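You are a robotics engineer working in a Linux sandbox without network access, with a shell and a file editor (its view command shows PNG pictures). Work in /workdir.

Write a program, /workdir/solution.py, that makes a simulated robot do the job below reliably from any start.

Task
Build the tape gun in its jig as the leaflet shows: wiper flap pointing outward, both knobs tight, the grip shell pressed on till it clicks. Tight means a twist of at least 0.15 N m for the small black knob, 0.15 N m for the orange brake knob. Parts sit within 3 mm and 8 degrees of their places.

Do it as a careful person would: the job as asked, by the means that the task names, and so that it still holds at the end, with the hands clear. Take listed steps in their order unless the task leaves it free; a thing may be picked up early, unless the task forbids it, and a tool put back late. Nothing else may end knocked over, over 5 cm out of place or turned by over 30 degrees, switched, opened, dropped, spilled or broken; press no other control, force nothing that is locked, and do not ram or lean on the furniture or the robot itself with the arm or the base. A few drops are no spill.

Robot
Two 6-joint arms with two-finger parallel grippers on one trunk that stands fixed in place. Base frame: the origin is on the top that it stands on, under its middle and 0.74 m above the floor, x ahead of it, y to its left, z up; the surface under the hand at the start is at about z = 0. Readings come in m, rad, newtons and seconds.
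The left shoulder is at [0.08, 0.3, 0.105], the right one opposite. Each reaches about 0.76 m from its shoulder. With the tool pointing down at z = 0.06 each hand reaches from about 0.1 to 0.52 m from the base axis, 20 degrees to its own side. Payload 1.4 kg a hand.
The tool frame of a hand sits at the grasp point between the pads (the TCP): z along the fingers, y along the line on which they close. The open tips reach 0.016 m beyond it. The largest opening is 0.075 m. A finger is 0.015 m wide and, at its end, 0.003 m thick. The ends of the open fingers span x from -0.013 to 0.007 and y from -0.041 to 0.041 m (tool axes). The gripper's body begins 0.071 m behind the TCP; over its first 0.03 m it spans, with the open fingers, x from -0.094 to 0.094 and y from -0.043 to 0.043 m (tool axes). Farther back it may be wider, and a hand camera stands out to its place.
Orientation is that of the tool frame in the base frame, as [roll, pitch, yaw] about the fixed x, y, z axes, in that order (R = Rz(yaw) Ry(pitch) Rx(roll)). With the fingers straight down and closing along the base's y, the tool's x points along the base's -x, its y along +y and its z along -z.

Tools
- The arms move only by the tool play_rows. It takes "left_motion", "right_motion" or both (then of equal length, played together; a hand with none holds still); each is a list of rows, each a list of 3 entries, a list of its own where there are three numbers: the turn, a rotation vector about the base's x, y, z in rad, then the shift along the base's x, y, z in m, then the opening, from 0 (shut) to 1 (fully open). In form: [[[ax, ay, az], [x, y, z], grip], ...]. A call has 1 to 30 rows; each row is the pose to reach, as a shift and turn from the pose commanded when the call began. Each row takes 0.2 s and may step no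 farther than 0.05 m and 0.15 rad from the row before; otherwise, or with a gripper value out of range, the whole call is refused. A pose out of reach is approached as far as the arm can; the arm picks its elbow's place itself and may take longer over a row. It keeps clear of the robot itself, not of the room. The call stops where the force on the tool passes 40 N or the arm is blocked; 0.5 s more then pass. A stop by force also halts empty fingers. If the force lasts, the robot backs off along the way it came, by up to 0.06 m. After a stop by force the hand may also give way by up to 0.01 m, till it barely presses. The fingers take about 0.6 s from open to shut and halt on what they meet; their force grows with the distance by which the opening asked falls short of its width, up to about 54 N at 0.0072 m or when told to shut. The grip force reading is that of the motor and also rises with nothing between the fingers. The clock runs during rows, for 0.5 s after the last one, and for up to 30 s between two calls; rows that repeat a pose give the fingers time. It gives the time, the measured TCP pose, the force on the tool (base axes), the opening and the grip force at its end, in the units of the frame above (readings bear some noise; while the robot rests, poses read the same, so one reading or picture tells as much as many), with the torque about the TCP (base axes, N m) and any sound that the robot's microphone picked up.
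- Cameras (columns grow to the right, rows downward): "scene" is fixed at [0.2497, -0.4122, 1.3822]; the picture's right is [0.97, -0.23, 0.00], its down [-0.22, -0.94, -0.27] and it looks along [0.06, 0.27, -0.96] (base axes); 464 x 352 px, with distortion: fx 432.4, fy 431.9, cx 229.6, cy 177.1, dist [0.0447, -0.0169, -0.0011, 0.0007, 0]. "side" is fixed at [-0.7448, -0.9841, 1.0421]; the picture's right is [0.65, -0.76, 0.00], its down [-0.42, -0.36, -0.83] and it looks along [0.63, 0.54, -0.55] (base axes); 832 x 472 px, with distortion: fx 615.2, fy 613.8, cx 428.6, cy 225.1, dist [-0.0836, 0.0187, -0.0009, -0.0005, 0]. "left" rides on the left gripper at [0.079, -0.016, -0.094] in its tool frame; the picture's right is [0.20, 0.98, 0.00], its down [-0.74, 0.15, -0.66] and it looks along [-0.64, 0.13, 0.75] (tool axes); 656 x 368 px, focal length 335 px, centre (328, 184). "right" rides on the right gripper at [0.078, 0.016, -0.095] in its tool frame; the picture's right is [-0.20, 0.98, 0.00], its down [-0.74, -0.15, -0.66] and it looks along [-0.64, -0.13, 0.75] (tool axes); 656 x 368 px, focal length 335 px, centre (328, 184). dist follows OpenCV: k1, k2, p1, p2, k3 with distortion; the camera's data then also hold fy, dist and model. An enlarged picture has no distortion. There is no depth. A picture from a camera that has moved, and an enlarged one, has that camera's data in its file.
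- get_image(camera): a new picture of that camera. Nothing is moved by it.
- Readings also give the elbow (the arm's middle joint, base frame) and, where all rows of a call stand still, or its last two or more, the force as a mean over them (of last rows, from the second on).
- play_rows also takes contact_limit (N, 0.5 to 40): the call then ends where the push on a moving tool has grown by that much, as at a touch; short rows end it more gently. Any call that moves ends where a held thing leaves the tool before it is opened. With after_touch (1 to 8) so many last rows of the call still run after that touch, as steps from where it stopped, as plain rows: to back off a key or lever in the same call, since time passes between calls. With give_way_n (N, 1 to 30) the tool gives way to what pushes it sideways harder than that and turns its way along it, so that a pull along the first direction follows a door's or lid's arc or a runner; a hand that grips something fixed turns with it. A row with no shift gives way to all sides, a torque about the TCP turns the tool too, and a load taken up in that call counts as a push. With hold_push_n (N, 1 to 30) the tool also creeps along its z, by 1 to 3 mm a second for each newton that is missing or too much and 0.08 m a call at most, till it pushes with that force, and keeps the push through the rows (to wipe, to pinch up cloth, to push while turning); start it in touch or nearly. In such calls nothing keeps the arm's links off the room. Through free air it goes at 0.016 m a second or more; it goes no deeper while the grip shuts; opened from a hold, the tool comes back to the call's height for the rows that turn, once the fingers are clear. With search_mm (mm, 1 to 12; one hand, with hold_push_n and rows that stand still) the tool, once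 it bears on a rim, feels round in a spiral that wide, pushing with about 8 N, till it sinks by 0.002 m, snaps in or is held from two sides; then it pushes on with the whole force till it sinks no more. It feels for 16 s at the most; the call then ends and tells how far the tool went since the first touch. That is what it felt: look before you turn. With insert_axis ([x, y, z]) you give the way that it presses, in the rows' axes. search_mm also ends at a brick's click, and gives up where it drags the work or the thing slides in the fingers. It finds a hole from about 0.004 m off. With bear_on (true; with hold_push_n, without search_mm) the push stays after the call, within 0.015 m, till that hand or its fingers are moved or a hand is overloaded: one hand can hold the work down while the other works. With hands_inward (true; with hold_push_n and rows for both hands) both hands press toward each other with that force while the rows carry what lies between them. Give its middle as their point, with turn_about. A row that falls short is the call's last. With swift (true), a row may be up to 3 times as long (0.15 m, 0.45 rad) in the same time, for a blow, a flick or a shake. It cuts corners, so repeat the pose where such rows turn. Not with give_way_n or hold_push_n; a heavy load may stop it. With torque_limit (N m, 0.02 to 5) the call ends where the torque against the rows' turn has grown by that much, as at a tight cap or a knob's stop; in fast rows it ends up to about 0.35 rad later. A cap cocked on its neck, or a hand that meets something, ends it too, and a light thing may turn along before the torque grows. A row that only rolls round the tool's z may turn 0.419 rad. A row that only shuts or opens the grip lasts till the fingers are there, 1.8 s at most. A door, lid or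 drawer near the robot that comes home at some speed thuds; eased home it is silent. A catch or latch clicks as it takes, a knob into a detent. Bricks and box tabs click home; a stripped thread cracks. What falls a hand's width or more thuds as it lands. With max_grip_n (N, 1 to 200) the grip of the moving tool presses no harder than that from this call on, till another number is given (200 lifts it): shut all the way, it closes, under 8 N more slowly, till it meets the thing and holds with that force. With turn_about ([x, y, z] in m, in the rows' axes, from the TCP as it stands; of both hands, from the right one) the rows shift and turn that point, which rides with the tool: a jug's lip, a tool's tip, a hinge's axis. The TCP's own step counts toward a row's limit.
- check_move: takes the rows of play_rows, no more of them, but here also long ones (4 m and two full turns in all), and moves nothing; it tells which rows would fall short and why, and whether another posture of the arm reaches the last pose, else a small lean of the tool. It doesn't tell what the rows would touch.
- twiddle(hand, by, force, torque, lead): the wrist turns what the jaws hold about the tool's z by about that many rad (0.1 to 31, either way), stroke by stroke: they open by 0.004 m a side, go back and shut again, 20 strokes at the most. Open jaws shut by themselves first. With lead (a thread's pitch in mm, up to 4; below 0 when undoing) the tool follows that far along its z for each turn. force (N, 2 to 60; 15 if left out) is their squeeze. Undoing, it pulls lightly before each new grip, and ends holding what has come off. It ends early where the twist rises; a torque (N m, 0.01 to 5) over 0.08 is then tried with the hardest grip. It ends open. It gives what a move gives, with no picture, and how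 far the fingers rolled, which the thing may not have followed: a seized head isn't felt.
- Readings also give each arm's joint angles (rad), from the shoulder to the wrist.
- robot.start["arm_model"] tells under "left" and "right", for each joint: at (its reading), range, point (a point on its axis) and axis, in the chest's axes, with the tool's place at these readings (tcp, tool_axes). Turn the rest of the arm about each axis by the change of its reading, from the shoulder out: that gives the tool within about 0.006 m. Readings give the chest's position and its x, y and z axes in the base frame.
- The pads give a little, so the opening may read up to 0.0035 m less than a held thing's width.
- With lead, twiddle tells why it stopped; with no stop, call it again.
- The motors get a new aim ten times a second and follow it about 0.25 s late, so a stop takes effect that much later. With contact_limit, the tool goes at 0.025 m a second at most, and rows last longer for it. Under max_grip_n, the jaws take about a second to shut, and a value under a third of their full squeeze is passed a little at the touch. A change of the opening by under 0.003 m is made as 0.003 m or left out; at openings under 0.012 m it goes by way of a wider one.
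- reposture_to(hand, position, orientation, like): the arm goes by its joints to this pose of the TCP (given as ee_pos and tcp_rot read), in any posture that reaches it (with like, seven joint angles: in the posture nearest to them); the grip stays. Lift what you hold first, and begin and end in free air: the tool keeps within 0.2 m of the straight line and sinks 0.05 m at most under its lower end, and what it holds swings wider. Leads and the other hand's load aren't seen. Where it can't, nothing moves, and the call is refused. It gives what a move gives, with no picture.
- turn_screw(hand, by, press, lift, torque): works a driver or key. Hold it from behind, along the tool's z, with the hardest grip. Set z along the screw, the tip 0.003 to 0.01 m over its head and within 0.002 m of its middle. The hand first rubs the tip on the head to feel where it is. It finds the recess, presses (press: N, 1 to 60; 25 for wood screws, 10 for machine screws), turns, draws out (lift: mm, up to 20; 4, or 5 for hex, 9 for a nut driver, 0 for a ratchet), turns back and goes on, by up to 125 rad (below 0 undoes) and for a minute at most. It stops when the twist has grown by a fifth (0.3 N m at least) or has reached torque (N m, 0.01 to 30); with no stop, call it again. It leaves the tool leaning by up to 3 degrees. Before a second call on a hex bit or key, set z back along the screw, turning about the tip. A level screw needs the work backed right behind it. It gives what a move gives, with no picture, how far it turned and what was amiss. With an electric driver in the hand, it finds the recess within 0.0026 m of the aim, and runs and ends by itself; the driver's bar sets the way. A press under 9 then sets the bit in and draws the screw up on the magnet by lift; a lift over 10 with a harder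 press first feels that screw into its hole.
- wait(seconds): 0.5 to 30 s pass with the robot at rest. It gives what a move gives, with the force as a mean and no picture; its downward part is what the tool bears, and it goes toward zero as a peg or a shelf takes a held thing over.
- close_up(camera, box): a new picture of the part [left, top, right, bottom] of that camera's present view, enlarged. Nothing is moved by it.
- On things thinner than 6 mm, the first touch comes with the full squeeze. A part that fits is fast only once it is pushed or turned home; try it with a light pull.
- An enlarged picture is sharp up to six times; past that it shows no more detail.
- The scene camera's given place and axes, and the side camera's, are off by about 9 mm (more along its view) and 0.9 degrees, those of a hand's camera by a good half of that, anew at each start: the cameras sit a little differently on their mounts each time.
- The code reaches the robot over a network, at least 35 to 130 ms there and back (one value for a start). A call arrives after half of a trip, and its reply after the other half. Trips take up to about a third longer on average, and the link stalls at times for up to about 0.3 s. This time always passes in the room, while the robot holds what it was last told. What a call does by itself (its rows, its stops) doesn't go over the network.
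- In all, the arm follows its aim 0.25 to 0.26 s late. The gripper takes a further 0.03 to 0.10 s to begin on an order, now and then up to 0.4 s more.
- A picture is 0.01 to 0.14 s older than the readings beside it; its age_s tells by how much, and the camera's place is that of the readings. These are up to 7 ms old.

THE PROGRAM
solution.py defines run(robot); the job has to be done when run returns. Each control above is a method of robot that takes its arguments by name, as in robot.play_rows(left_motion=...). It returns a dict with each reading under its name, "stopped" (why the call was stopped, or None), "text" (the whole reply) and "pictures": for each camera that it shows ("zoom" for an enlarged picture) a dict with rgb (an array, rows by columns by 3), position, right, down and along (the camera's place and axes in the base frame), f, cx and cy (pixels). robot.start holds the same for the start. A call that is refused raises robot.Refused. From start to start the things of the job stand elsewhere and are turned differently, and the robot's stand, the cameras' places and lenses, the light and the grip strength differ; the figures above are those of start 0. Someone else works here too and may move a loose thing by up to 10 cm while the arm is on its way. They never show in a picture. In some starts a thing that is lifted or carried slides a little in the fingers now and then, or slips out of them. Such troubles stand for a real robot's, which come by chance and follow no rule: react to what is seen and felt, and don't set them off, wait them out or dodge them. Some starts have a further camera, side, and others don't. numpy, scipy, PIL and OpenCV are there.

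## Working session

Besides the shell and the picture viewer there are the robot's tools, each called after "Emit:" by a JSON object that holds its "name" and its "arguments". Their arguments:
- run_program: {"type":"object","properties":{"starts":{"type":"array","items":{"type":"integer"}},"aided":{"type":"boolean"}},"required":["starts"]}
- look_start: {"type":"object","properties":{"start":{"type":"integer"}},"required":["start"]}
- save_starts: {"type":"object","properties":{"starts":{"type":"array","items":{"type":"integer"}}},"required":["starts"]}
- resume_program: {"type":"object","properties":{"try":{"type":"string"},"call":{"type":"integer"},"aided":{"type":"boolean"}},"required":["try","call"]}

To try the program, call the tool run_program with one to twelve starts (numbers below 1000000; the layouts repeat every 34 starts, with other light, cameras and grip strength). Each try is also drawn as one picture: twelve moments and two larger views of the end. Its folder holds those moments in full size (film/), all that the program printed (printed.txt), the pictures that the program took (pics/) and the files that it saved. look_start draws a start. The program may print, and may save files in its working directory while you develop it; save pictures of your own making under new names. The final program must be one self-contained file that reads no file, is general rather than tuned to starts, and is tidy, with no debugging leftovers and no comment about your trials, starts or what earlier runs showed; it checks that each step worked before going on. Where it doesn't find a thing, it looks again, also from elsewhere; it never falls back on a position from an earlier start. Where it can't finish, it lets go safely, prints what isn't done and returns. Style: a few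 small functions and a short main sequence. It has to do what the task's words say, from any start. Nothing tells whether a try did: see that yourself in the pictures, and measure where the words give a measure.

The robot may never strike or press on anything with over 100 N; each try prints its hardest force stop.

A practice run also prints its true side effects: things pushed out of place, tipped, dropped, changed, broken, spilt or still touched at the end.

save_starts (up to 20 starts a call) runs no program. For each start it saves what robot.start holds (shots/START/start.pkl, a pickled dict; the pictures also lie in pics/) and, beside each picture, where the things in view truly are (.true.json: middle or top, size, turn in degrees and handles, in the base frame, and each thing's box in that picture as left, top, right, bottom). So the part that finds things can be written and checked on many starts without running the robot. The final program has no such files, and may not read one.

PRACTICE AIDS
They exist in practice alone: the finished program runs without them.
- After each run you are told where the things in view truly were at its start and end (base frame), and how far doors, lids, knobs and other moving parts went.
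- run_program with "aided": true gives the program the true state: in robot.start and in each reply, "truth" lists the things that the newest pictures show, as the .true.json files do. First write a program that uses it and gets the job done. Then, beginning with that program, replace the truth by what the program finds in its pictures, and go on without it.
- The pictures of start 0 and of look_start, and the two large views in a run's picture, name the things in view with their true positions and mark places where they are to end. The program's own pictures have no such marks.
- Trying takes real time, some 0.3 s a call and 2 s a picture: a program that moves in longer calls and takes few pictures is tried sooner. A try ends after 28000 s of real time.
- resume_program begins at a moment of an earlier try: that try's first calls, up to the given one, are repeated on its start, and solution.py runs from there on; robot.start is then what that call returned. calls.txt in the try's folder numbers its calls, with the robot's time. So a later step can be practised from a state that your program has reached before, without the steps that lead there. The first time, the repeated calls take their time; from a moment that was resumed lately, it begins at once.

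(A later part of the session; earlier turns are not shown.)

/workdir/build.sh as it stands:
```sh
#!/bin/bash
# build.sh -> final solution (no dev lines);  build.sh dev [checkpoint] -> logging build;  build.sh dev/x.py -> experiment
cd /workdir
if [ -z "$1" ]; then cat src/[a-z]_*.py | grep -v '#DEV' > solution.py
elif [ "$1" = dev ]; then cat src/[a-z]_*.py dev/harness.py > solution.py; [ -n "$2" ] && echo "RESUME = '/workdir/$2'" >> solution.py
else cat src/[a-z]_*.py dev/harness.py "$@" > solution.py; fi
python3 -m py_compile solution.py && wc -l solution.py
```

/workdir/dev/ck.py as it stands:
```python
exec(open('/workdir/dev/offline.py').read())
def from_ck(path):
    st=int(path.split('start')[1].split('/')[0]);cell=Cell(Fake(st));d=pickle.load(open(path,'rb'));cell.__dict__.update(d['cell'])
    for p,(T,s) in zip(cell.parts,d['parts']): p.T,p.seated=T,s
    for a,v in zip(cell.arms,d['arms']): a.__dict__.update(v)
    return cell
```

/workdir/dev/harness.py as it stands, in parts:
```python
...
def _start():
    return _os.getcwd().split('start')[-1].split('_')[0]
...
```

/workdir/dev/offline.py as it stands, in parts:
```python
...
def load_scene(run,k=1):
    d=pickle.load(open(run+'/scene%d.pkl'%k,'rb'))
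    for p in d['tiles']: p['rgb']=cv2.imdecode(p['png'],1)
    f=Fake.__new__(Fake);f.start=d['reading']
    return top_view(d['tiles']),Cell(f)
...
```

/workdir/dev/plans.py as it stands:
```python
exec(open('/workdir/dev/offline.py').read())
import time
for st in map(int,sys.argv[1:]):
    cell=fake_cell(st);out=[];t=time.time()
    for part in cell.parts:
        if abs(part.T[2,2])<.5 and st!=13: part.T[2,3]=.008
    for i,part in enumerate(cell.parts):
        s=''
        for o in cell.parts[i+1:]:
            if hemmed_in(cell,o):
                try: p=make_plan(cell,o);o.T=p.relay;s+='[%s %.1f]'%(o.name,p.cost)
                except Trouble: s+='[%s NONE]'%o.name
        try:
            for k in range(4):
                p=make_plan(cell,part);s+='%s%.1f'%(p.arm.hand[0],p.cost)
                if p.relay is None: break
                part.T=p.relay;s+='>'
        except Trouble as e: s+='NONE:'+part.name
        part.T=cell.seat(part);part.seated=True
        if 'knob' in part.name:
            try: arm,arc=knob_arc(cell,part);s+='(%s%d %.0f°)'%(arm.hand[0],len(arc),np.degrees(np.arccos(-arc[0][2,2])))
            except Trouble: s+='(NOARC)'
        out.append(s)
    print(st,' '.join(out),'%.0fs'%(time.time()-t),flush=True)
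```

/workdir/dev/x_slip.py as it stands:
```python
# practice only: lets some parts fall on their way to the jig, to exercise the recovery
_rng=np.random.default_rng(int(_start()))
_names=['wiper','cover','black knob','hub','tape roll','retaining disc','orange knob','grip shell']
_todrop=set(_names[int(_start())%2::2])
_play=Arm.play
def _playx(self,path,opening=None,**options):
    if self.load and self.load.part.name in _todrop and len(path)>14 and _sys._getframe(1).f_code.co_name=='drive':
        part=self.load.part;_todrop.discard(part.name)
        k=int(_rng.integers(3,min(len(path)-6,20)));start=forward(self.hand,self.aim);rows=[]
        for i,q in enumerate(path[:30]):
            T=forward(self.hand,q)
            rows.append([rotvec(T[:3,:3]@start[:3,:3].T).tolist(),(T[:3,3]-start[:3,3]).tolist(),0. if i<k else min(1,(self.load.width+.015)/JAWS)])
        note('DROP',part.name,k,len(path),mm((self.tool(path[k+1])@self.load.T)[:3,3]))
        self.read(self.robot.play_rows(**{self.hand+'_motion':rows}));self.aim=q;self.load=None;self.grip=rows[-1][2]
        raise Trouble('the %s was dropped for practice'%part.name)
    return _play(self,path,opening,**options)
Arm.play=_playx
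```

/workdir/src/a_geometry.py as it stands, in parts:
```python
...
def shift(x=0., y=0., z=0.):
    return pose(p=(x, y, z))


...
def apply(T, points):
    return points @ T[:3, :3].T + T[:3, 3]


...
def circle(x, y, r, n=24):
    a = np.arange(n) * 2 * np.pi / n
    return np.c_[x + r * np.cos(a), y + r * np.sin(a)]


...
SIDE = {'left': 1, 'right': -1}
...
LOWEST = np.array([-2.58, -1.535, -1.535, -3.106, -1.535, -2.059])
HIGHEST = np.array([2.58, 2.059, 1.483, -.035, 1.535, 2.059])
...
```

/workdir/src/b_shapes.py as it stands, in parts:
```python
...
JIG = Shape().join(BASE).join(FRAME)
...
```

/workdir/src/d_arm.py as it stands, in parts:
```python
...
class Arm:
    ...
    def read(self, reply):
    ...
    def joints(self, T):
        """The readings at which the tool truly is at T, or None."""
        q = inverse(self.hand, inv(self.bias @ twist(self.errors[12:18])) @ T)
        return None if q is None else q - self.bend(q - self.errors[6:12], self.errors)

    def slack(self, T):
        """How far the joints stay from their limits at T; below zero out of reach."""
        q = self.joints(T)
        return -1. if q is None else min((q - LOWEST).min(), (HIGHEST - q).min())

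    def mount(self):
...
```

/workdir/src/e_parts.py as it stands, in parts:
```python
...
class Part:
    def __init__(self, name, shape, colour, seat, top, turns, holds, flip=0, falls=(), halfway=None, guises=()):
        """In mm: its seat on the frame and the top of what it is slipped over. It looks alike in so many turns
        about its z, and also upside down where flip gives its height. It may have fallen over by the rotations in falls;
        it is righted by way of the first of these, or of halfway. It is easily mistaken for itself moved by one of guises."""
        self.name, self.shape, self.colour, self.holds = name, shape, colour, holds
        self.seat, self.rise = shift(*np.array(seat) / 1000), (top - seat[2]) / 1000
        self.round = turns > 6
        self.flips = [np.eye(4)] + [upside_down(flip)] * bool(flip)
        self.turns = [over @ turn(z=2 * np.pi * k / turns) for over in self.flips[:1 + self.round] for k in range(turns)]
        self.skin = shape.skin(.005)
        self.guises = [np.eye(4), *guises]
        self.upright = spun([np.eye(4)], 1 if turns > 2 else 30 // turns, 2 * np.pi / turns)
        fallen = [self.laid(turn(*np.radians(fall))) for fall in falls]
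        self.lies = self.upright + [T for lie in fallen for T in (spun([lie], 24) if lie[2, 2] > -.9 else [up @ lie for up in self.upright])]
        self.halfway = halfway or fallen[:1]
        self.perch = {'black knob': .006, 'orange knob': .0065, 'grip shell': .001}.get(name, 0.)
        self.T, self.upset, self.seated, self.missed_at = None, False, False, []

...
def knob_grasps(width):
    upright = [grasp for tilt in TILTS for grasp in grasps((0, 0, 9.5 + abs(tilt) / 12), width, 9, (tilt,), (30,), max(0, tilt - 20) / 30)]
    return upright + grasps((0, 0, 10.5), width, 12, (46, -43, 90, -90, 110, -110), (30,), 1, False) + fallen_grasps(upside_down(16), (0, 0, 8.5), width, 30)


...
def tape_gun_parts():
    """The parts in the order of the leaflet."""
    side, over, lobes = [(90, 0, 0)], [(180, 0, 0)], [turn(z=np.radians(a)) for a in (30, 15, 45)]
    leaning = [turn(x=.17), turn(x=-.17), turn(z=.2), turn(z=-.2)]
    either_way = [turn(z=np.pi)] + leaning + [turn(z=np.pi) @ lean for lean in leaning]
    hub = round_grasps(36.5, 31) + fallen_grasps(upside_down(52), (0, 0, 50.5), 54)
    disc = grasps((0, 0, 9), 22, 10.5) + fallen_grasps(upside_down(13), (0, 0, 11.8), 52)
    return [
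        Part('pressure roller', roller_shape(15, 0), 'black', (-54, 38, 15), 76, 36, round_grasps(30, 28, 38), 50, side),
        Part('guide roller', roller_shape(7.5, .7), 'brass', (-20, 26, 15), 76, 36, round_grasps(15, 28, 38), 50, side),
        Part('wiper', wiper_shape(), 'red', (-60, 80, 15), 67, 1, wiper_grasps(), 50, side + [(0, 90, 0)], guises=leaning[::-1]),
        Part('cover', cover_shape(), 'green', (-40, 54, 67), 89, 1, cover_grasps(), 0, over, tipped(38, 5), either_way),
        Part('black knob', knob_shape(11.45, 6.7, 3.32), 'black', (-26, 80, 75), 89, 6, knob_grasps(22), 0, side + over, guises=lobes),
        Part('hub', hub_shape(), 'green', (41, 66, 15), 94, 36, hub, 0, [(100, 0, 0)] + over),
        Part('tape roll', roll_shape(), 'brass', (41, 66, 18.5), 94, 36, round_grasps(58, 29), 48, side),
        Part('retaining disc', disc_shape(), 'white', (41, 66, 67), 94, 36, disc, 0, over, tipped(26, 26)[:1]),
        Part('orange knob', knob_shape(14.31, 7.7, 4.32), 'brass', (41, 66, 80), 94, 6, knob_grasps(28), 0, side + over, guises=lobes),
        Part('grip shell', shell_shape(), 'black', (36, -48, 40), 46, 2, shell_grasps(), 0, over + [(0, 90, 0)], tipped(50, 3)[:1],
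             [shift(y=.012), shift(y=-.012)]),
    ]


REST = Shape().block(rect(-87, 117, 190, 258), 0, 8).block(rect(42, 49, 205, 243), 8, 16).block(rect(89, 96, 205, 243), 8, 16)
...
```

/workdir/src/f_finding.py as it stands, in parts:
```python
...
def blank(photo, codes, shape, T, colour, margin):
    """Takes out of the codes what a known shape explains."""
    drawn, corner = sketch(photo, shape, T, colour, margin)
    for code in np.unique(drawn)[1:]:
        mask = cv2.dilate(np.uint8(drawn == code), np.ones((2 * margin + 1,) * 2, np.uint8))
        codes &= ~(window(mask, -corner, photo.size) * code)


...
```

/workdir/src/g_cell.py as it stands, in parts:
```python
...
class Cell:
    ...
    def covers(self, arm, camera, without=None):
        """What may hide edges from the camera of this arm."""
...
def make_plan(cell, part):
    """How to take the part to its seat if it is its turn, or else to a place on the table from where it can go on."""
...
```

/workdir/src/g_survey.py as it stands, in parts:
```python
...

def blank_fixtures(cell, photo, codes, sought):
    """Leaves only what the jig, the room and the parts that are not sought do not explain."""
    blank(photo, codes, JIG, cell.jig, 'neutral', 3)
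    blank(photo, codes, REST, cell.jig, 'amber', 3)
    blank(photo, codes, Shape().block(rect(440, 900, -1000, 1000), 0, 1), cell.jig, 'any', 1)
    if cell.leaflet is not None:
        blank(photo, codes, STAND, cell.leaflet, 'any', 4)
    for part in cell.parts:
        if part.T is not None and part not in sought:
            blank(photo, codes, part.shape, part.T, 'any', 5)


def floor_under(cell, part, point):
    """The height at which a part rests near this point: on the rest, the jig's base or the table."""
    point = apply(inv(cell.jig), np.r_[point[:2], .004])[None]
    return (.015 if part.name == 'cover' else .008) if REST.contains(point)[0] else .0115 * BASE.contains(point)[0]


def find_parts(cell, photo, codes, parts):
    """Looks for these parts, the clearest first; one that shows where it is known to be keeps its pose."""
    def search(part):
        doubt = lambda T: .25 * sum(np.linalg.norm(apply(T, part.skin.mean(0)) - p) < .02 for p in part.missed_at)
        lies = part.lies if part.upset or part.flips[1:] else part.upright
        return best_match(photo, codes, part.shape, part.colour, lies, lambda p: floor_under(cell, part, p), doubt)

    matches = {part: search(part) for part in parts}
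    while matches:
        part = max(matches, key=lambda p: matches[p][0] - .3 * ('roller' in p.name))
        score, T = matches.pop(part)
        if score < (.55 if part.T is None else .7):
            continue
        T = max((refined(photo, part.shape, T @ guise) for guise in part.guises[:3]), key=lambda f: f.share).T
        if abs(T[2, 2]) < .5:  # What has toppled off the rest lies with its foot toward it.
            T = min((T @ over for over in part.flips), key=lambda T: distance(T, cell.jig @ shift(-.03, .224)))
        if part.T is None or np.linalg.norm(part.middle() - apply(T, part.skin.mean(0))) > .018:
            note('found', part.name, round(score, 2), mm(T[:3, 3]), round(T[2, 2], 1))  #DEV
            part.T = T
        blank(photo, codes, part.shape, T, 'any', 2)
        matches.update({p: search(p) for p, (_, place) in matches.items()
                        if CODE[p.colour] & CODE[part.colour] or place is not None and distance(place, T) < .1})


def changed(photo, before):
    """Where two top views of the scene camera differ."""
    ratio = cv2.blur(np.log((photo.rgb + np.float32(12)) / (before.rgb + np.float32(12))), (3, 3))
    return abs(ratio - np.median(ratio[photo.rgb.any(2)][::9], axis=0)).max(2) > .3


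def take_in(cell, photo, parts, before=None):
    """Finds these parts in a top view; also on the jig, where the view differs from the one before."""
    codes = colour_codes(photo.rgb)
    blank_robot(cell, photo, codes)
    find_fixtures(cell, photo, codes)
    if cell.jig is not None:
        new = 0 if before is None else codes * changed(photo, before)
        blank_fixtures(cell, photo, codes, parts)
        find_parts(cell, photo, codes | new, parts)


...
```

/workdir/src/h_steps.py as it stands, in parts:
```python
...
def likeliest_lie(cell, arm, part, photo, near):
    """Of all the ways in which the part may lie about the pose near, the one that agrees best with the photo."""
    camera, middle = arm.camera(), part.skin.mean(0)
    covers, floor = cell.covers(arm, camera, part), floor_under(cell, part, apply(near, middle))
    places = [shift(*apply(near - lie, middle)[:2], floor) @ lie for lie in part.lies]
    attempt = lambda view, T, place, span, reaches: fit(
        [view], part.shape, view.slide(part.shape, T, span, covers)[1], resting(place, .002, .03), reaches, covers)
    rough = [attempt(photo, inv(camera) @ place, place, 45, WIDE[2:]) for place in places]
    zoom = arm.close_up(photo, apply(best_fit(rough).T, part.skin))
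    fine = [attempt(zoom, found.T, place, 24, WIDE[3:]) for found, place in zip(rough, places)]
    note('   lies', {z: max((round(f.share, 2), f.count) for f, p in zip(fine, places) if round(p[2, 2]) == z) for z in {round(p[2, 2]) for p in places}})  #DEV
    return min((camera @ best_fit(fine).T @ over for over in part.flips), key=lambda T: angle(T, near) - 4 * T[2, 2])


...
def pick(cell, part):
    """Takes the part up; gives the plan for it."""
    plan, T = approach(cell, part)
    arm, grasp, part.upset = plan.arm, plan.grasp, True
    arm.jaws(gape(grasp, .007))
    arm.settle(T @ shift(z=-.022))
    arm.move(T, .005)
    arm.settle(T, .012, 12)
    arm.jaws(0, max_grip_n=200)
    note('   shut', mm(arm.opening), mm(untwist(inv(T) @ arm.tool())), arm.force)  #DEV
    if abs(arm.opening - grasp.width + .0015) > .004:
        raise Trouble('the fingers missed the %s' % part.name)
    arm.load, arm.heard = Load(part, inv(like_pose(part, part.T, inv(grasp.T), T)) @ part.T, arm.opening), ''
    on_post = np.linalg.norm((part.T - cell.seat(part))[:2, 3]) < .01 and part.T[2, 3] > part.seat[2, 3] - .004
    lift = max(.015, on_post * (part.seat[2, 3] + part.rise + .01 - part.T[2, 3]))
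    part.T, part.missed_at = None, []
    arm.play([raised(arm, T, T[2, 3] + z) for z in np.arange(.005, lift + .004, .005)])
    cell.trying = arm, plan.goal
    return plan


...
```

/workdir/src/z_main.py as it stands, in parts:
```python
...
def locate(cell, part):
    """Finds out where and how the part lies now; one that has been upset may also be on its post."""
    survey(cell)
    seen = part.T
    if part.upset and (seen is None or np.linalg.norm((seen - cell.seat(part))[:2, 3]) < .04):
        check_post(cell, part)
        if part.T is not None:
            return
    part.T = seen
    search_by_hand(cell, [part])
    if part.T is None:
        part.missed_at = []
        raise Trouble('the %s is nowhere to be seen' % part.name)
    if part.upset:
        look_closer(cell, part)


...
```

```bash
cd /workdir && python3 - <<'E'
import sys;sys.path.insert(0,'dev');from edit import *
sub('src/d_arm.py','''        """How far the joints stay from their limits at T; below zero out of reach."""
        q = self.joints(T)
        return -1. if q is None else min((q - LOWEST).min(), (HIGHEST - q).min())
''','''        """How far the joints stay from their limits at T, and the arm from the trunk; below zero out of reach."""
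        q, side = self.joints(T), SIDE[self.hand]
        if q is None:
            return -1.
        return min((q - LOWEST).min(), (HIGHEST - q).min(), 1.66 + side * q[0] + 5 * max(0, side * T[1, 3] - .1))
''')
sub('src/e_parts.py',"knob_grasps(22), 0, side + over, guises=lobes)","knob_grasps(22), 0,\n             side + over + [(56, 0, 0)], guises=lobes)")
sub('src/e_parts.py',"knob_grasps(28), 0, side + over, guises=lobes)","knob_grasps(28), 0,\n             side + over + [(46, 0, 0)], guises=lobes)")
sub('src/e_parts.py',"self.T, self.upset, self.seated, self.missed_at = None, False, False, []","self.T, self.upset, self.seated, self.missed_at, self.least_score = None, False, False, [], .55")
sub('src/g_survey.py',"if score < (.55 if part.T is None else .7):","if score < (part.least_score if part.T is None else .7):")
sub('src/g_survey.py','''def blank_fixtures(cell, photo, codes, sought):
    """Leaves only what the jig, the room and the parts that are not sought do not explain."""
    blank(photo, codes, JIG, cell.jig, 'neutral', 3)
    blank(photo, codes, REST, cell.jig, 'amber', 3)
''','''def blank_fixtures(cell, photo, codes, sought, fresh=False):
    """Leaves only what the room and the parts that are not sought do not explain; on the jig, also what is fresh."""
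    kept = codes * fresh
    blank(photo, codes, JIG, cell.jig, 'neutral', 3)
    blank(photo, codes, REST, cell.jig, 'amber', 3)
    codes |= kept
''')
sub('src/g_survey.py','''        new = 0 if before is None else codes * changed(photo, before)
        blank_fixtures(cell, photo, codes, parts)
        find_parts(cell, photo, codes | new, parts)
''','''        blank_fixtures(cell, photo, codes, parts, before is not None and changed(photo, before))
        find_parts(cell, photo, codes, parts)
''')
sub('src/z_main.py','''        part.missed_at = []
''','''        part.upset, part.missed_at, part.least_score = True, [], max(.25, part.least_score - .15)
''')
sub('src/h_steps.py',"    part.T, part.missed_at = None, []\n","    part.T, part.missed_at, part.least_score = None, [], .55\n")
sub('src/h_steps.py','''    covers, floor = cell.covers(arm, camera, part), floor_under(cell, part, apply(near, middle))
    places = [shift(*apply(near - lie, middle)[:2], floor) @ lie for lie in part.lies]
''','''    covers, floors = cell.covers(arm, camera, part), {floor_under(cell, part, p) for p in circle(*apply(near, middle)[:2], .02)}
    places = [shift(*apply(near - lie, middle)[:2], floor) @ lie for lie in part.lies for floor in floors]
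''')
E
cat > dev/lost.py <<'E'
exec(open('/workdir/dev/ck.py').read())
import time
for st,k0,k in (38,6,7),(52,2,4),(52,2,13):
    run='/workdir/runs/037_start%d'%st
    cell=from_ck(run+'/ck_%s.pkl'%('ready' if k==4 else 'done_cover'));part=cell.parts[4];part.upset=True;part.T=None
    if k==13: k=14+8
    before,_=load_scene(run,k0);ph,c2=load_scene(run,k)
    for a,b in zip(cell.arms,c2.arms): a.q,a.elbow,a.opening=b.q,b.elbow,b.opening
    for ls in .55,.4,.25:
        part.least_score=ls;print(st,k,ls);take_in(cell,ph,[p for p in cell.parts if not p.seated],before)
        if part.T is not None: break
    if part.T is not None:
        for i in range(3):
            try:
                p=make_plan(cell,part);print('  plan',p.cost,p.arm.hand,p.relay is not None and p.relay[2,2],p.source[:3,2])
                if p.relay is None: break
                part.T=p.relay
            except Trouble as e: print(e);break
E
python3 dev/lost.py & python3 dev/plans.py $(seq 0 16) > /tmp/p1.txt; wait; cat /tmp/p1.txt
```

```text
38 7 0.55
38 7 0.4
found black knob 0.47 [326.1  72.6  14.1] 0.6
no grasp takes the black knob to its place
52 4 0.55
found hub 0.98 [371.3 -26.3   0. ] 1.0
52 4 0.4
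52 4 0.25
found black knob 0.38 [264.  138.9  17.6] 0.6
  plan 4.689222213078347 left 1.0 [-0.2756 -0.0009 -0.9613]
  plan 2.033618509080555 left 1.0 [ 0.  0. -1.]
  plan 2.019963934228631 left 1.0 [ 0.  0. -1.]
52 22 0.55
found black knob 0.6 [128.5 680.9   6.1] 0.6
  plan 5.68615883023857 left 1.0 [ 0.0689 -0.1594 -0.9848]
  plan 0.8045569299516891 left False [ 0.1504 -0.0868 -0.9848]
0 l0.8 r0.4 l1.2 r1.5 r1.2(r31 0°) r0.4 r0.4 r1.3 l0.7(r24 10°) r1.1 7s
1 l0.5 l0.3 r1.3 l2.8>l1.2 l1.1(l31 0°) l0.4 r1.4 r2.6 l0.5(l25 10°) r0.9 9s
2 l2.2 r0.3 r0.9 r1.2 r0.8(r31 0°) r1.0 r1.1 r0.8 r2.0(r31 0°) r1.5 5s
3 l1.5 r2.3 l2.0>r0.8 r1.5 r0.9(r31 0°) r0.2 r0.3 r0.8 r0.5(r31 10°) r3.6 8s
4 r0.5 r0.3 r0.9 r1.5 r0.8(r31 0°) r0.5 r3.7 r1.0 r0.3(r28 10°) r4.6>r1.0 10s
5 l0.5 l0.3 l2.5>r1.3 l2.8>l1.1 l1.1(l31 0°) l0.5 r1.4 l2.5 l0.6(l25 10°) r0.9 11s
6 r0.4 r1.5 r4.4>r5.8>r0.9 r1.5 r1.3(r31 0°) r0.3 r0.3 r1.5 l1.5(r28 10°) r1.0 8s
7 l0.3 r0.4 l1.7 r2.6 l0.8(r26 10°) r2.1 r0.7 l2.5 r1.4(r21 20°) r0.9 5s
8 r1.0 r3.5 l2.5>r0.8 r1.1 r0.8(r31 0°) r0.2 r0.3 r0.8 r3.7(r31 10°) r1.8 9s
9 l0.3 l0.3 l0.9 l1.3 l2.5(l31 0°) l0.2 l0.3 l2.8 l0.4(l31 0°) l1.5 4s
10 l0.4 l0.3 l1.6 r3.4 r1.0(l31 0°) l0.2 r0.7 l2.5 r0.7(l26 10°) r1.0 7s
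11 l0.3 l0.3 l2.8>r1.3 l2.8>l1.2 l1.1(l31 0°) l1.0 r1.9 l0.8 l0.4(l25 10°) r1.0 10s
12 l3.3 l5.4>l0.4 l1.3 l1.8 l2.2(l29 10°) l0.5 l1.0 l1.1 l0.7(l23 20°) r1.6 7s
13 l0.5 l0.4 l6.2>l6.6>l1.5 l2.8>l1.1 r1.3(l31 0°) l0.4 l0.4 l2.8 r1.4(l25 10°) r0.9 12s
14 l0.9 l0.3 l1.2 l2.8>l1.2 l0.8(l31 0°) r1.2 l0.3 r2.8 l0.7(l31 0°) l1.0 7s
15 r1.3 l0.3 l6.8>l1.1 l1.9 l2.0(l31 0°) l0.2 l0.7 l2.0 l1.3(l31 0°) r1.2 5s
16 r1.0 r1.9 r5.1>r6.6>l2.7 r1.4 l1.3(r31 0°) r0.4 r1.3 r2.3 r0.5(r24 10°) r1.2 8s
```

```bash
cd /workdir && (python3 dev/plans.py $(seq 17 25) > /tmp/p2.txt &  python3 dev/plans.py $(seq 26 33) > /tmp/p3.txt; wait); cat /tmp/p2.txt /tmp/p3.txt
```

```text
17 [grip shell 2.8]l1.0 r1.5 r1.5 r1.5 r1.1(r31 0°) r0.2 r0.3 r0.8 r0.3(r28 10°) r1.0 9s
18 l2.4 l1.2 l2.6>l1.0 l1.3 r3.8>l0.8(l31 0°) l0.2 r1.5>l0.3 l0.8 l0.3(l31 0°) l1.1 8s
19 l0.5 l0.3 l1.3 l1.9 l0.8(l31 0°) l0.2 l0.3 l2.9 l2.1(l31 0°) r1.3 7s
20 l0.5 l0.7 l2.3 l1.9 l2.5(l31 0°) l2.0 l2.4 l0.8 l0.3(l31 0°) r1.2 4s
21 l1.4 l0.7 r0.9 r2.7 r1.3(r26 10°) r0.6 r0.7 r1.2 l0.7(r21 20°) r1.2 6s
22 l0.8 l0.7 l1.0 r4.0 l1.0(r26 10°) r0.6 l0.8 r1.2 r0.7(r21 20°) r1.0 4s
23 l1.2 r1.2 l1.0 l2.9>l1.2 l0.8(l31 0°) l0.2 r1.4 r3.8 l1.3(l25 10°) r2.4 7s
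24 l0.3 l0.9 r1.9 r2.6 r1.3(r26 10°) r0.6 r0.7 r2.2 r1.0(r21 20°) r1.0 4s
25 r0.7 r0.5 l1.2 r1.9 r1.2(r31 0°) r0.2 r0.3 r1.5 r1.4(r30 10°) r1.1 9s
26 l0.3 l1.2 l3.6 l2.8>l1.2 l1.5(l31 0°) r1.0 l0.7 r2.6 l1.0(l25 10°) l2.6 7s
27 l0.3 l0.7 r2.3>l0.9 l1.9 l1.3(l31 0°) l0.2 l2.1 l1.2 l1.3(l31 0°) r1.7 8s
28 l0.3 l0.7 l2.8>r1.2 r2.6 r0.8(r26 10°) r0.6 r0.7 r1.2 l2.8(r21 20°) r1.1 9s
29 l0.3 l0.3 r4.0 l2.8>l1.2 l0.8(l31 0°) l0.2 l1.4 l2.5 r1.3(l25 10°) r0.9 9s
30 l0.6 l0.3 l2.1 l1.3 l0.9(l31 0°) l0.2 l0.7 l2.5 l0.3(l31 0°) l2.8 4s
31 r0.4 r0.3 r0.8 r1.2 l1.4(r31 0°) r0.2 r0.3 r0.8 r0.3(r31 10°) r4.0 6s
32 l0.4 r0.5 r1.2 r1.8 r0.8(l31 0°) l1.8 r0.3 r1.5 r0.6(r30 10°) r1.1 7s
33 r0.4 r1.1 r1.7 r1.2 r2.8(r31 0°) r0.2 r1.0 r0.8 r0.3(r31 0°) r1.3 6s
```

```bash
cd /workdir && python3 - <<'E'
import sys;sys.path.insert(0,'dev');from edit import *
sub('dev/x_slip.py',"_todrop=set(_names[int(_start())%2::2])","_todrop=['black knob']*2+['orange knob']*2+[['retaining disc','grip shell'],['tape roll','wiper']][int(_start())//2%2]")
sub('dev/x_slip.py',"_todrop.discard(part.name)","_todrop.remove(part.name)")
sub('dev/x_slip.py',"len(path)>14","len(path)>11")
E
./build.sh dev/x_slip.py
```

```text
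2010 solution.py
```

Emit:
{"name": "run_program", "arguments": {"starts": [38,52,40,46,47,54]}}

```text
start 38: the program ran to its end; ended at 2885 s after 1339 calls; force stops 0; side effects: none; picture: runs/038_start38/film.png
truly, at the start (base frame, m): pressure roller middle [0.226, 0.025, 0.025], turned 124.0 degrees; guide roller middle [0.158, 0.06, 0.025], turned -178.0 degrees; tape wiper middle [0.183, -0.104, 0.025], turned 19.0 degrees; roller cover middle [0.418, 0.037, 0.02], turned -91.0 degrees; tape hub middle [0.485, -0.056, 0.026], turned 127.0 degrees; small tape roll middle [0.162, -0.357, 0.024], turned 130.0 degrees; retaining disc middle [0.424, -0.328, 0.007], turned 179.0 degrees; small black knob middle [0.308, 0.122, 0.008], turned 31.0 degrees; orange brake knob middle [0.39, -0.439, 0.008], turned 141.0 degrees; grip shell middle [0.558, -0.441, 0.008], turned 156.0 degrees; tape gun frame middle [0.344, -0.184, 0.053], turned 0.0 degrees; tape gun leaflet middle [0.648, -0.106, 0.133], turned -94.0 degrees
truly, at the end (base frame, m): pressure roller middle [0.29, -0.146, 0.04], turned 94.0 degrees; guide roller middle [0.324, -0.158, 0.04], turned 102.0 degrees; tape wiper middle [0.27, -0.104, 0.04], turned 0.0 degrees; roller cover middle [0.304, -0.13, 0.071], turned 0.0 degrees; tape hub middle [0.384, -0.117, 0.041], turned 127.0 degrees; small tape roll middle [0.384, -0.117, 0.042], turned -114.0 degrees; retaining disc middle [0.384, -0.118, 0.073], turned -122.0 degrees; small black knob middle [0.318, -0.104, 0.083], turned 17.0 degrees; orange brake knob middle [0.385, -0.118, 0.088], turned -101.0 degrees; grip shell middle [0.38, -0.232, 0.048], turned -180.0 degrees
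Trying anew, since the wiper was dropped for practice.
Trying anew, since the black knob was dropped for practice.
Trying anew, since the black knob was dropped for practice.
Trying anew, since the fingers missed the black knob.
Trying anew, since the tape roll was dropped for practice.
Trying anew, since the orange knob was dropped for practice.
Trying anew, since the orange knob was dropped for practice.
The tape gun is built.

start 52: the program ran to its end; ended at 2793 s after 1274 calls; force stops 0; side effects: none; picture: runs/038_start52/film.png
truly, at the start (base frame, m): pressure roller middle [0.15, 0.421, 0.025], turned -91.0 degrees; guide roller middle [0.496, 0.534, 0.025], turned -80.0 degrees; tape wiper middle [0.372, 0.528, 0.025], turned -130.0 degrees; roller cover middle [0.413, 0.44, 0.02], turned -90.0 degrees; tape hub middle [0.41, 0.021, 0.026], turned -4.0 degrees; small tape roll middle [0.426, -0.178, 0.024], turned 81.0 degrees; retaining disc middle [0.129, -0.038, 0.007], turned -31.0 degrees; small black knob middle [0.2, 0.295, 0.008], turned 53.0 degrees; orange brake knob middle [0.323, 0.011, 0.008], turned 160.0 degrees; grip shell middle [0.18, 0.074, 0.008], turned -89.0 degrees; tape gun frame middle [0.344, 0.216, 0.053], turned 0.0 degrees
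truly, at the end (base frame, m): pressure roller middle [0.291, 0.254, 0.04], turned 119.0 degrees; guide roller middle [0.325, 0.242, 0.04], turned -141.0 degrees; tape wiper middle [0.271, 0.296, 0.04], turned 0.0 degrees; roller cover middle [0.305, 0.27, 0.071], turned 0.0 degrees; tape hub middle [0.385, 0.282, 0.041], turned 37.0 degrees; small tape roll middle [0.385, 0.282, 0.042], turned 171.0 degrees; retaining disc middle [0.385, 0.281, 0.073], turned 33.0 degrees; small black knob middle [0.318, 0.296, 0.083], turned 137.0 degrees; orange brake knob middle [0.385, 0.282, 0.088], turned 80.0 degrees; grip shell middle [0.38, 0.168, 0.048], turned 0.0 degrees; tape gun frame middle [0.344, 0.216, 0.053], turned 0.0 degrees
Trying anew, since the black knob was dropped for practice.
Trying anew, since the right arm was held up on its way.
Trying anew, since the black knob was dropped for practice.
Trying anew, since the retaining disc was dropped for practice.
Trying anew, since the orange knob was dropped for practice.
Trying anew, since the fingers missed the orange knob.
Trying anew, since the orange knob was dropped for practice.
Trying anew, since the fingers missed the orange knob.
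Trying anew, since the grip shell was dropped for practice.
Trying anew, since the fingers missed the grip shell.
The tape gun is built.

start 40: the program ran to its end; ended at 2626 s after 1462 calls; force stops 0; side effects: gun nut on the floor; picture: runs/038_start40/film.png
truly, at the start (base frame, m): pressure roller middle [0.114, 0.001, 0.025], turned 153.0 degrees; guide roller middle [0.537, -0.036, 0.025], turned -74.0 degrees; tape wiper middle [0.264, -0.03, 0.008], turned 162.0 degrees; roller cover middle [0.413, 0.04, 0.02], turned -90.0 degrees; tape hub middle [0.508, -0.125, 0.026], turned -43.0 degrees; small tape roll middle [0.31, -0.495, 0.024], turned 153.0 degrees; retaining disc middle [0.218, -0.43, 0.007], turned -17.0 degrees; small black knob middle [0.486, -0.051, 0.008], turned 63.0 degrees; orange brake knob middle [0.333, -0.017, 0.008], turned -109.0 degrees; grip shell middle [0.475, -0.449, 0.008], turned -132.0 degrees; tape gun frame middle [0.344, -0.184, 0.053], turned 0.0 degrees; tape gun leaflet middle [0.674, -0.243, 0.133], turned -88.0 degrees
truly, at the end (base frame, m): pressure roller middle [0.289, -0.145, 0.04], turned 51.0 degrees; guide roller middle [0.324, -0.158, 0.04], turned -131.0 degrees; tape wiper middle [0.27, -0.103, 0.04], turned -1.0 degrees; roller cover middle [0.304, -0.13, 0.071], turned 0.0 degrees; tape hub middle [0.508, -0.125, 0.026], turned -43.0 degrees; small tape roll middle [0.31, -0.495, 0.024], turned 153.0 degrees; retaining disc middle [0.218, -0.43, 0.007], turned -17.0 degrees; small black knob middle [-0.853, 0.379, -0.728], turned 152.0 degrees; orange brake knob middle [0.333, -0.017, 0.008], turned -109.0 degrees; grip shell middle [0.475, -0.449, 0.008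], turned -132.0 degrees
Trying anew, since the black knob was dropped for practice.
Trying anew, since the black knob was dropped for practice.
Trying anew, since the black knob is nowhere to be seen.
Trying anew, since the black knob is not where it was.
Trying anew, since the black knob is not where it was.
Trying anew, since the black knob is nowhere to be seen.
Trying anew, since the black knob is not where it was.
Trying anew, since the black knob is not where it was.
Trying anew, since the black knob is not where it was.
Trying anew, since the black knob is not where it was.
Trying anew, since the black knob is nowhere to be seen.
Trying anew, since the black knob is not where it was.
Trying anew, since the black knob is not where it was.
Trying anew, since the black knob is not where it was.
Trying anew, since the black knob is nowhere to be seen.
Stopped: the black knob is not fitted. Not done: black knob, hub, tape roll, retaining disc, orange knob, grip shell.

start 46: the program ran to its end; ended at 2397 s after 1079 calls; force stops 0; side effects: none; picture: runs/038_start46/film.png
truly, at the start (base frame, m): pressure roller middle [0.676, 0.471, 0.025], turned 75.0 degrees; guide roller middle [0.737, 0.449, 0.025], turned 113.0 degrees; tape wiper middle [0.454, 0.521, 0.025], turned -52.0 degrees; roller cover middle [0.603, 0.302, 0.02], turned -135.0 degrees; tape hub middle [0.155, -0.053, 0.026], turned 155.0 degrees; small tape roll middle [0.196, 0.087, 0.024], turned 139.0 degrees; retaining disc middle [0.243, -0.157, 0.007], turned -43.0 degrees; small black knob middle [0.237, 0.298, 0.008], turned 34.0 degrees; orange brake knob middle [0.305, 0.062, 0.008], turned 103.0 degrees; grip shell middle [0.231, 0.218, 0.008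], turned -46.0 degrees; tape gun leaflet middle [0.609, 0.037, 0.133], turned -128.0 degrees
truly, at the end (base frame, m): pressure roller middle [0.384, 0.258, 0.04], turned 1.0 degrees; guide roller middle [0.4, 0.225, 0.04], turned -18.0 degrees; tape wiper middle [0.4, 0.301, 0.04], turned -45.0 degrees; roller cover middle [0.406, 0.259, 0.071], turned -45.0 degrees; tape hub middle [0.472, 0.21, 0.041], turned -142.0 degrees; small tape roll middle [0.472, 0.21, 0.042], turned 4.0 degrees; retaining disc middle [0.471, 0.21, 0.073], turned 10.0 degrees; small black knob middle [0.434, 0.267, 0.083], turned 95.0 degrees; orange brake knob middle [0.471, 0.21, 0.088], turned 155.0 degrees; grip shell middle [0.388, 0.133, 0.048], turned -45.0 degrees
Trying anew, since the wiper was dropped for practice.
Trying anew, since the black knob was dropped for practice.
Trying anew, since the black knob is not where it was.
Trying anew, since the tape roll was dropped for practice.
Trying anew, since the orange knob was dropped for practice.
Trying anew, since the fingers missed the orange knob.
Trying anew, since the orange knob was dropped for practice.
The tape gun is built.

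start 47: the program ran to its end; ended at 1211 s after 536 calls; force stops 0; side effects: none; picture: runs/038_start47/film.png
truly, at the start (base frame, m): pressure roller middle [0.306, 0.18, 0.025], turned -5.0 degrees; guide roller middle [0.438, 0.306, 0.025], turned -125.0 degrees; tape wiper middle [0.25, 0.253, 0.009], turned -178.0 degrees; roller cover middle [0.413, 0.24, 0.02], turned -90.0 degrees; tape hub middle [0.396, 0.166, 0.026], turned -94.0 degrees; small tape roll middle [0.21, -0.044, 0.024], turned 158.0 degrees; retaining disc middle [0.31, -0.231, 0.007], turned 76.0 degrees; small black knob middle [0.471, 0.045, 0.008], turned -172.0 degrees; orange brake knob middle [0.511, -0.022, 0.008], turned 39.0 degrees; grip shell middle [0.436, -0.174, 0.008], turned 139.0 degrees; tape gun frame middle [0.344, 0.016, 0.053], turned 0.0 degrees; tape gun leaflet middle [0.704, 0.04, 0.133], turned -91.0 degrees
truly, at the end (base frame, m): pressure roller middle [0.289, 0.054, 0.04], turned 44.0 degrees; guide roller middle [0.324, 0.042, 0.04], turned -154.0 degrees; tape wiper middle [0.144, 0.295, 0.008], turned 1.0 degrees; roller cover middle [0.413, 0.24, 0.02], turned -90.0 degrees; tape hub middle [0.396, 0.166, 0.026], turned -94.0 degrees; small tape roll middle [0.21, -0.044, 0.024], turned 158.0 degrees; retaining disc middle [0.31, -0.231, 0.007], turned 76.0 degrees; small black knob middle [0.471, 0.045, 0.008], turned -172.0 degrees; orange brake knob middle [0.511, -0.022, 0.008], turned 39.0 degrees; grip shell middle [0.436, -0.174, 0.008], turned 139.0 degrees
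Trying anew, since the wiper was dropped for practice.
Trying anew, since the wiper is not where it was.
Trying anew, since the left arm was held up on its way.
Trying anew, since the left arm was held up on its way.
Trying anew, since the left arm was held up on its way.
Trying anew, since the left arm was held up on its way.
Trying anew, since the left arm was held up on its way.
Trying anew, since the left arm was held up on its way.
Trying anew, since the left arm was held up on its way.
Trying anew, since the left arm was held up on its way.
Trying anew, since the left arm was held up on its way.
Trying anew, since the left arm was held up on its way.
Trying anew, since the fingers missed the wiper.
Trying anew, since no hand can get at the wiper.
Trying anew, since no hand can get at the wiper.
Stopped: the wiper is not fitted. Not done: wiper, cover, black knob, hub, tape roll, retaining disc, orange knob, grip shell.

start 54: the program ran to its end; ended at 2781 s after 1269 calls; force stops 0; side effects: none; picture: runs/038_start54/film.png
truly, at the start (base frame, m): pressure roller middle [0.334, 0.264, 0.025], turned -28.0 degrees; guide roller middle [0.552, 0.467, 0.025], turned -71.0 degrees; tape wiper middle [0.277, 0.366, 0.033], turned -84.0 degrees; roller cover middle [0.413, 0.34, 0.02], turned -90.0 degrees; tape hub middle [0.34, -0.266, 0.026], turned -128.0 degrees; small tape roll middle [0.459, -0.202, 0.024], turned -94.0 degrees; retaining disc middle [0.206, -0.079, 0.007], turned 81.0 degrees; small black knob middle [0.183, 0.377, 0.008], turned -21.0 degrees; orange brake knob middle [0.168, 0.005, 0.008], turned -52.0 degrees; grip shell middle [0.483, -0.03, 0.008], turned 147.0 degrees; tape gun frame middle [0.344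, 0.116, 0.053], turned 0.0 degrees; tape gun leaflet middle [0.666, 0.088, 0.133], turned -92.0 degrees
truly, at the end (base frame, m): pressure roller middle [0.29, 0.154, 0.04], turned -24.0 degrees; guide roller middle [0.324, 0.142, 0.04], turned -130.0 degrees; tape wiper middle [0.271, 0.196, 0.04], turned 0.0 degrees; roller cover middle [0.305, 0.17, 0.071], turned 0.0 degrees; tape hub middle [0.385, 0.182, 0.041], turned -158.0 degrees; small tape roll middle [0.386, 0.183, 0.042], turned -3.0 degrees; retaining disc middle [0.385, 0.182, 0.073], turned 132.0 degrees; small black knob middle [0.318, 0.196, 0.083], turned -103.0 degrees; orange brake knob middle [0.385, 0.182, 0.088], turned -98.0 degrees; grip shell middle [0.38, 0.068, 0.048], turned -180.0 degrees
Trying anew, since the pressure roller slipped out of the fingers.
Trying anew, since the wiper was dropped for practice.
Trying anew, since the wiper lay where no grasp could take it.
Trying anew, since the black knob was dropped for practice.
Trying anew, since the fingers missed the black knob.
Trying anew, since the black knob was dropped for practice.
Trying anew, since the tape roll was dropped for practice.
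Trying anew, since the orange knob was dropped for practice.
Trying anew, since the orange knob was dropped for practice.
Trying anew, since the orange knob does not go on.
The tape gun is built.
```

```bash
cd /workdir; for s in 38 52 46 54; do echo == $s; grep -B4 "TROUBLE the fingers missed\|held up\|does not go on" runs/038_start$s/log.txt | cut -c1-140; done; python3 - <<'E'
import json
for st in 52,47:
    for l in open('/workdir/runs/038_start%d/log.jsonl'%st):
        e=json.loads(l);t=e['r'].get('text','')
        if 'out of reach' in t: print(st,e['n'],[x[60:170] for x in t.split('\n') if 'out of reach' in x],e['r']['left_ee_pos' if st==47 else 'right_ee_pos'],e['r']['left_joint angles' if st==47 else 'right_joint angles'])
E
```

```text
== 38
[415]    fit 71 black knob share 0.69 n 229 d [0.  0.  0.1] z [   -6.5    -1.6 -1000. ]
[415] black knob left cost 7.5 relay [-0.4389 -0.5104 -0.7395] [-0.     -0.7431 -0.6691]
[419]    fit 72 black knob share 0.79 n 241 d [ 0.4 -0.4  0.6] z [   -5.6     6.1 -1000. ]
[424]    shut 0.0 [ 2.2 -0.2 -3.8  8.3 -8.   0.3] [ 1.3 -0.4  0.6]
[424] TROUBLE the fingers missed the black knob
== 52
[315]    lies {0: (0.23, 211), 1: (0.38, 211), -1: (0.76, 203)}
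[316]    fit 63 black knob share 0.78 n 202 d [ 0.1 -0.   0.1] z [    2.2    -5.6 -1000. ]
[316] black knob right cost 4.8 relay [ 0.0028 -0.0059 -1.    ] [ 0.0028 -0.0059 -1.    ]
[318]    stopped: out of reach
[318] TROUBLE the right arm was held up on its way
--
[778]    fit 116 orange knob share 0.79 n 253 d [ 0.1  0.2 -0.3] z [   -1.5    -0.  -1000. ]
[778] orange knob left cost 5.6 relay [ 0.5337  0.4021 -0.744 ] [ 0.3716 -0.6436 -0.6691]
[785]    fit 117 orange knob share 0.83 n 260 d [ 0.6 -2.3  0.2] z [   -3.7     3.9 -1000. ]
[790]    shut 0.0 [ 3.9  1.4 -4.  -6.5  2.1  2.9] [-1.6  1.4  1.9]
[790] TROUBLE the fingers missed the orange knob
--
[843]    fit 121 orange knob share 0.77 n 253 d [ 0.  -0.  -0.1] z [   -3.1    -5.5 -1000. ]
[843] orange knob right cost 6.6 relay [-0.1927  0.6374 -0.746 ] [-0.3716  0.6436 -0.6691]
[848]    fit 122 orange knob share 0.86 n 258 d [2.2 0.4 0.2] z [   -3.     -2.3 -1000. ]
[853]    shut 0.0 [ 3.1  2.  -4.  -8.7  1.1 -2.4] [-0.4 -0.3  1.3]
[853] TROUBLE the fingers missed the orange knob
--
[1154]    fit 148 grip shell share 0.65 n 239 d [-16.1   7.5   2. ] z [   3.1   19.7 -999.8]
[1154] grip shell left cost 6.5 relay [ 0.3109 -0.1302 -0.9415] [ 0.2154 -0.2513 -0.9436]
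[1158]    fit 149 grip shell share 0.55 n 301 d [ 9.9 -5.4  0.5] z [  17.3   59.1 -998.1]
[1163]    shut 15.3 [-1.  -0.4 -0.3 -4.  -1.7 -1. ] [ 0.2 -0.1  0.2]
[1163] TROUBLE the fingers missed the grip shell
== 46
[803]    fit 124 orange knob share 0.77 n 248 d [ 0.2  0.1 -0.3] z [   -4.3    -5.  -1000. ]
[803] orange knob left cost 5.6 relay [ 0.5868  0.3119 -0.7472] [ 0.3716 -0.6436 -0.6691]
[808]    fit 125 orange knob share 0.83 n 266 d [ 0.8 -1.2  1.2] z [   -3.4    -0.3 -1000. ]
[813]    shut 0.0 [ 1.6 -0.2 -3.7 -2.2 -4.7  1.5] [-1.3  1.   3.7]
[813] TROUBLE the fingers missed the orange knob
== 54
[420]    fit 71 black knob share 0.75 n 234 d [ 0.   0.1 -0. ] z [   -7.      3.4 -1000. ]
[420] black knob left cost 8.3 relay [ 0.4133 -0.5198 -0.7477] [ 0.      0.7431 -0.6691]
[424]    fit 72 black knob share 0.83 n 236 d [-0.4  0.5  0.4] z [    1.7     4.8 -1000. ]
[429]    shut 0.0 [ 1.9 -0.4 -5.4  6.7 -3.1  5.7] [-0.1 -0.4  0.8]
[429] TROUBLE the fingers missed the black knob
--
[997]    in [ 2.4  2.8 12.4] [-1.8 -3.3  0. ]
[998]    down 0 [ 4.2  4.6 13.7] [0.5 0.  1.6]
[999]    down 0.004 [ 2.5  4.5 13.5] [-0.7 -1.3 -0.8]
[1000]    down 0.005 [ 1.5  6.5 12.9] [-1.6 -2.7 -0.2]
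[1001] TROUBLE the orange knob does not go on
52 318 ["ow 24 (row 24: the arm would meet the robot's body; short by 0.006 m and 0.017 rad)"] [0.1114, 0.1634, 0.0754] [1.379, 0.901, 0.0, 0.719, 1.484, 1.583, 1.126]
52 320 ['ow 6 (row 6: joint 4 at its end (1 is at the shoulder); short by 0.005 m and 0.0 rad)'] [0.1102, 0.1623, 0.082] [1.381, 0.916, 0.0, 0.665, 1.529, 1.583, 1.127]
52 894 ['ow 7 (row 7: joint 4 at its end (1 is at the shoulder); short by 0.005 m and 0.0 rad)'] [0.3047, -0.0717, 0.0723] [0.387, 0.721, 0.0, 1.4, 1.527, 0.972, 0.768]
47 222 ["w 16 (row 16: the arm would meet the robot's body; short by 0.013 m and 0.0 rad)"] [0.1502, 0.348, 0.0631] [-1.115, 0.106, 0.0, 2.32, 1.368, 1.318, 0.442]
47 247 ["w 16 (row 16: the arm would meet the robot's body; short by 0.009 m and 0.0 rad)"] [0.1512, 0.3491, 0.0572] [-1.112, 0.127, 0.0, 2.325, 1.342, 1.318, 0.452]
47 272 ["w 16 (row 16: the arm would meet the robot's body; short by 0.004 m and 0.0 rad)"] [0.1526, 0.3486, 0.0539] [-1.115, 0.136, 0.0, 2.334, 1.325, 1.307, 0.447]
47 297 ["w 16 (row 16: the arm would meet the robot's body; short by 0.01 m and 0.0 rad)"] [0.1509, 0.3489, 0.0591] [-1.115, 0.12, 0.0, 2.323, 1.349, 1.318, 0.447]
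47 322 ["w 16 (row 16: the arm would meet the robot's body; short by 0.007 m and 0.0 rad)"] [0.1515, 0.3489, 0.0553] [-1.114, 0.136, 0.0, 2.327, 1.335, 1.314, 0.445]
47 347 ["w 16 (row 16: the arm would meet the robot's body; short by 0.009 m and 0.0 rad)"] [0.1507, 0.3473, 0.0592] [-1.115, 0.115, 0.0, 2.33, 1.347, 1.314, 0.445]
47 372 ["w 16 (row 16: the arm would meet the robot's body; short by 0.007 m and 0.0 rad)"] [0.1524, 0.3479, 0.0573] [-1.107, 0.127, 0.0, 2.327, 1.34, 1.312, 0.449]
47 397 ["w 16 (row 16: the arm would meet the robot's body; short by 0.013 m and 0.0 rad)"] [0.1501, 0.3494, 0.0617] [-1.119, 0.12, 0.0, 2.314, 1.365, 1.321, 0.44]
47 422 ["w 16 (row 16: the arm would meet the robot's body; short by 0.01 m and 0.0 rad)"] [0.1524, 0.3465, 0.059] [-1.108, 0.113, 0.0, 2.33, 1.346, 1.307, 0.45]
47 447 ["w 16 (row 16: the arm would meet the robot's body; short by 0.013 m and 0.0 rad)"] [0.151, 0.3489, 0.0606] [-1.117, 0.117, 0.0, 2.32, 1.358, 1.316, 0.449]
47 477 ["w 4 (row 4: the arm would meet the robot's body; short by 0.005 m and 0.0 rad)"] [0.152, 0.3275, 0.0253] [-1.03, 0.124, 0.0, 2.459, 1.169, 1.309, 0.536]
47 478 ["w 1 (row 1: the arm would meet the robot's body; short by 0.006 m and 0.0 rad)"] [0.152, 0.3274, 0.0253] [-1.03, 0.124, 0.0, 2.459, 1.169, 1.309, 0.536]
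```

```bash
cd /workdir && awk -F'[][]' '$2>=880&&$2<=1060' runs/038_start54/log.txt | grep -v "fit .* jig" | cut -c1-150 | awk 'NR<=34 || NR>95' | head -75
```

```text
[899]    lies {0: (0.58, 165), 1: (0.2, 209), -1: (0.16, 260)}
[900]    fit 138 orange knob share 0.64 n 163 d [-1.7 -1.6  3.6] z [ 499.4 -866.4   -1.5]
[900] orange knob right cost 3.4  [-0.2814  0.5816 -0.7633] [ 0.6711  0.3694 -0.6428]
[904]    fit 139 orange knob share 0.69 n 199 d [ 1.9  1.9 -3.2] z [ 499.6 -866.3   -2. ]
[909]    shut 28.2 [ 1.1 -0.9  1.9  2.8  0.3  1.6] [ 0.3  1.4 -0.1]
[914]    fit 140 held share 0.64 n 118 d [  0.4   0.6  -5.1 -30.7   4.7 -19.7]
[914]    jig not seen 0.6403611679540985 34
[914]    off [-3.3  2.3] tool [ -2.6   3.4  -4.3 -33.8  15.2 -23. ]
[917]    fit 141 held share 0.62 n 129 d [  1.1  -0.1  -2.   -1.8 -42.4  -4.5]
[917]    jig not seen 0.5496792177251726 32
[917]    off [-1.1  0.1] tool [  2.1   0.6  -0.2   1.6 -39.3  -8.5]
[920]    fit 142 held share 0.61 n 130 d [-0.   0.   0.  18.4  0.1 13.3]
[920]    jig not seen 0.5521848837990484 32
[920]    off [ 0.1 -0.2] tool [ 2.5 -0.2  2.3 18.1  2.6 10.8]
[923]    fit 143 held share 0.63 n 130 d [ 0.   0.  -0.1 16.  -0.  13.9]
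[923]    jig not seen 0.6325008475076394 34
[923]    off [0.3 0.2] tool [-1.7  0.  -1.1 15.5 -0.2 14.9]
[926]    fit 144 held share 0.65 n 128 d [-0.  -0.1  0.  16.6 -0.1 14.3]
[926]    jig not seen 0.6235027215784754 34
[926]    off [ 1.5 -0.7] tool [-2.7 -1.3 -1.2 21.7  2.3 18.9]
[928]    in [ 3.2  3.3 14.5] [0.8 1.2 1.7]
[929]    down 0 [5.5 4.9 9. ] [1.9 3.2 1.8]
[932]    fit 145 held share 0.64 n 128 d [ 0.   0.1 -0.1 -1.4  1.8 -0.7]
[932]    jig not seen 0.6553889363010688 21
[932]    off [7.4 5.4] tool [ -9.1   0.8   3.3  -4.1 -32.   13. ]
[935]    fit 146 held share 0.62 n 125 d [  0.    0.   -0.  -29.    0.5 -23.9]
[935]    jig not seen 0.6128828016315941 35
[935]    off [-0.2  0.6] tool [ -0.7   0.6  -0.5 -28.9  -0.7 -23.3]
[938]    fit 147 held share 0.63 n 126 d [-0.1 -0.1  0.2 -0.2 -1.4 -0. ]
[938]    jig not seen 0.6325320565737813 28
[938]    off [0.2 0.8] tool [ 0.   0.6  0.8 -1.8  0.5  0.1]
[939]    in [ 3.8  4.3 14.3] [0.8 1.6 0.4]
[940]    down 0 [4.7 4.4 9.5] [1.5 1.5 0.6]
[943]    fit 148 held share 0.63 n 119 d [-0.9 -0.8  1.8  8.5 43.8  5.5]
[1027]    fit 165 orange knob share 0.87 n 209 d [-0.2 -0.   0.1] z [ 15.4   6.4 999.9]
[1027] orange knob left cost 0.7  [ 0.139  -0.0862 -0.9865] [ 0.1521  0.0837 -0.9848]
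[1034]    fit 166 orange knob share 0.79 n 217 d [ 0.2 -0.8 -0.2] z [   4.4   -2.3 1000. ]
[1039]    shut 27.8 [ 0.5 -1.5  1.8 -1.6 -0.1  0.8] [0.9 0.1 0.9]
[1043]    fit 167 held share 0.80 n 189 d [-0.  -0.  -1.5 -7.   3.6  2.9]
[1043]    off [-1.  -1.9] tool [  0.7  -1.5  -5.  -12.2  12.3  10.3]
[1046]    fit 169 held share 0.78 n 187 d [ -0.   -0.    0.1  -7.9  -2.9 -20.7]
[1046]    off [-0.8  1.1] tool [  0.5   1.2   1.6 -13.7   1.6 -18.5]
[1049]    fit 171 held share 0.80 n 182 d [-0.1  0.   0.1 15.5 -3.7 30.2]
[1049]    off [0.8 0.3] tool [-0.6  0.1  1.5 12.9 -1.  28.2]
[1052]    fit 173 held share 0.76 n 188 d [  0.1  -0.1  -0.1 -12.5   3.7 -23.8]
[1052]    off [ 0.8 -0.4] tool [ -0.7  -0.8  -0.7  -8.2   2.8 -26.2]
[1055]    fit 175 held share 0.79 n 180 d [ 0.   0.  -0.  12.1 -4.2 29.6]
[1055]    off [-0.4 -0.8] tool [ 0.9 -0.4  0.6 10.9 -3.  30.9]
[1057]    in [-0.1 -0.4  7.9] [2.4 0.  2. ]
```

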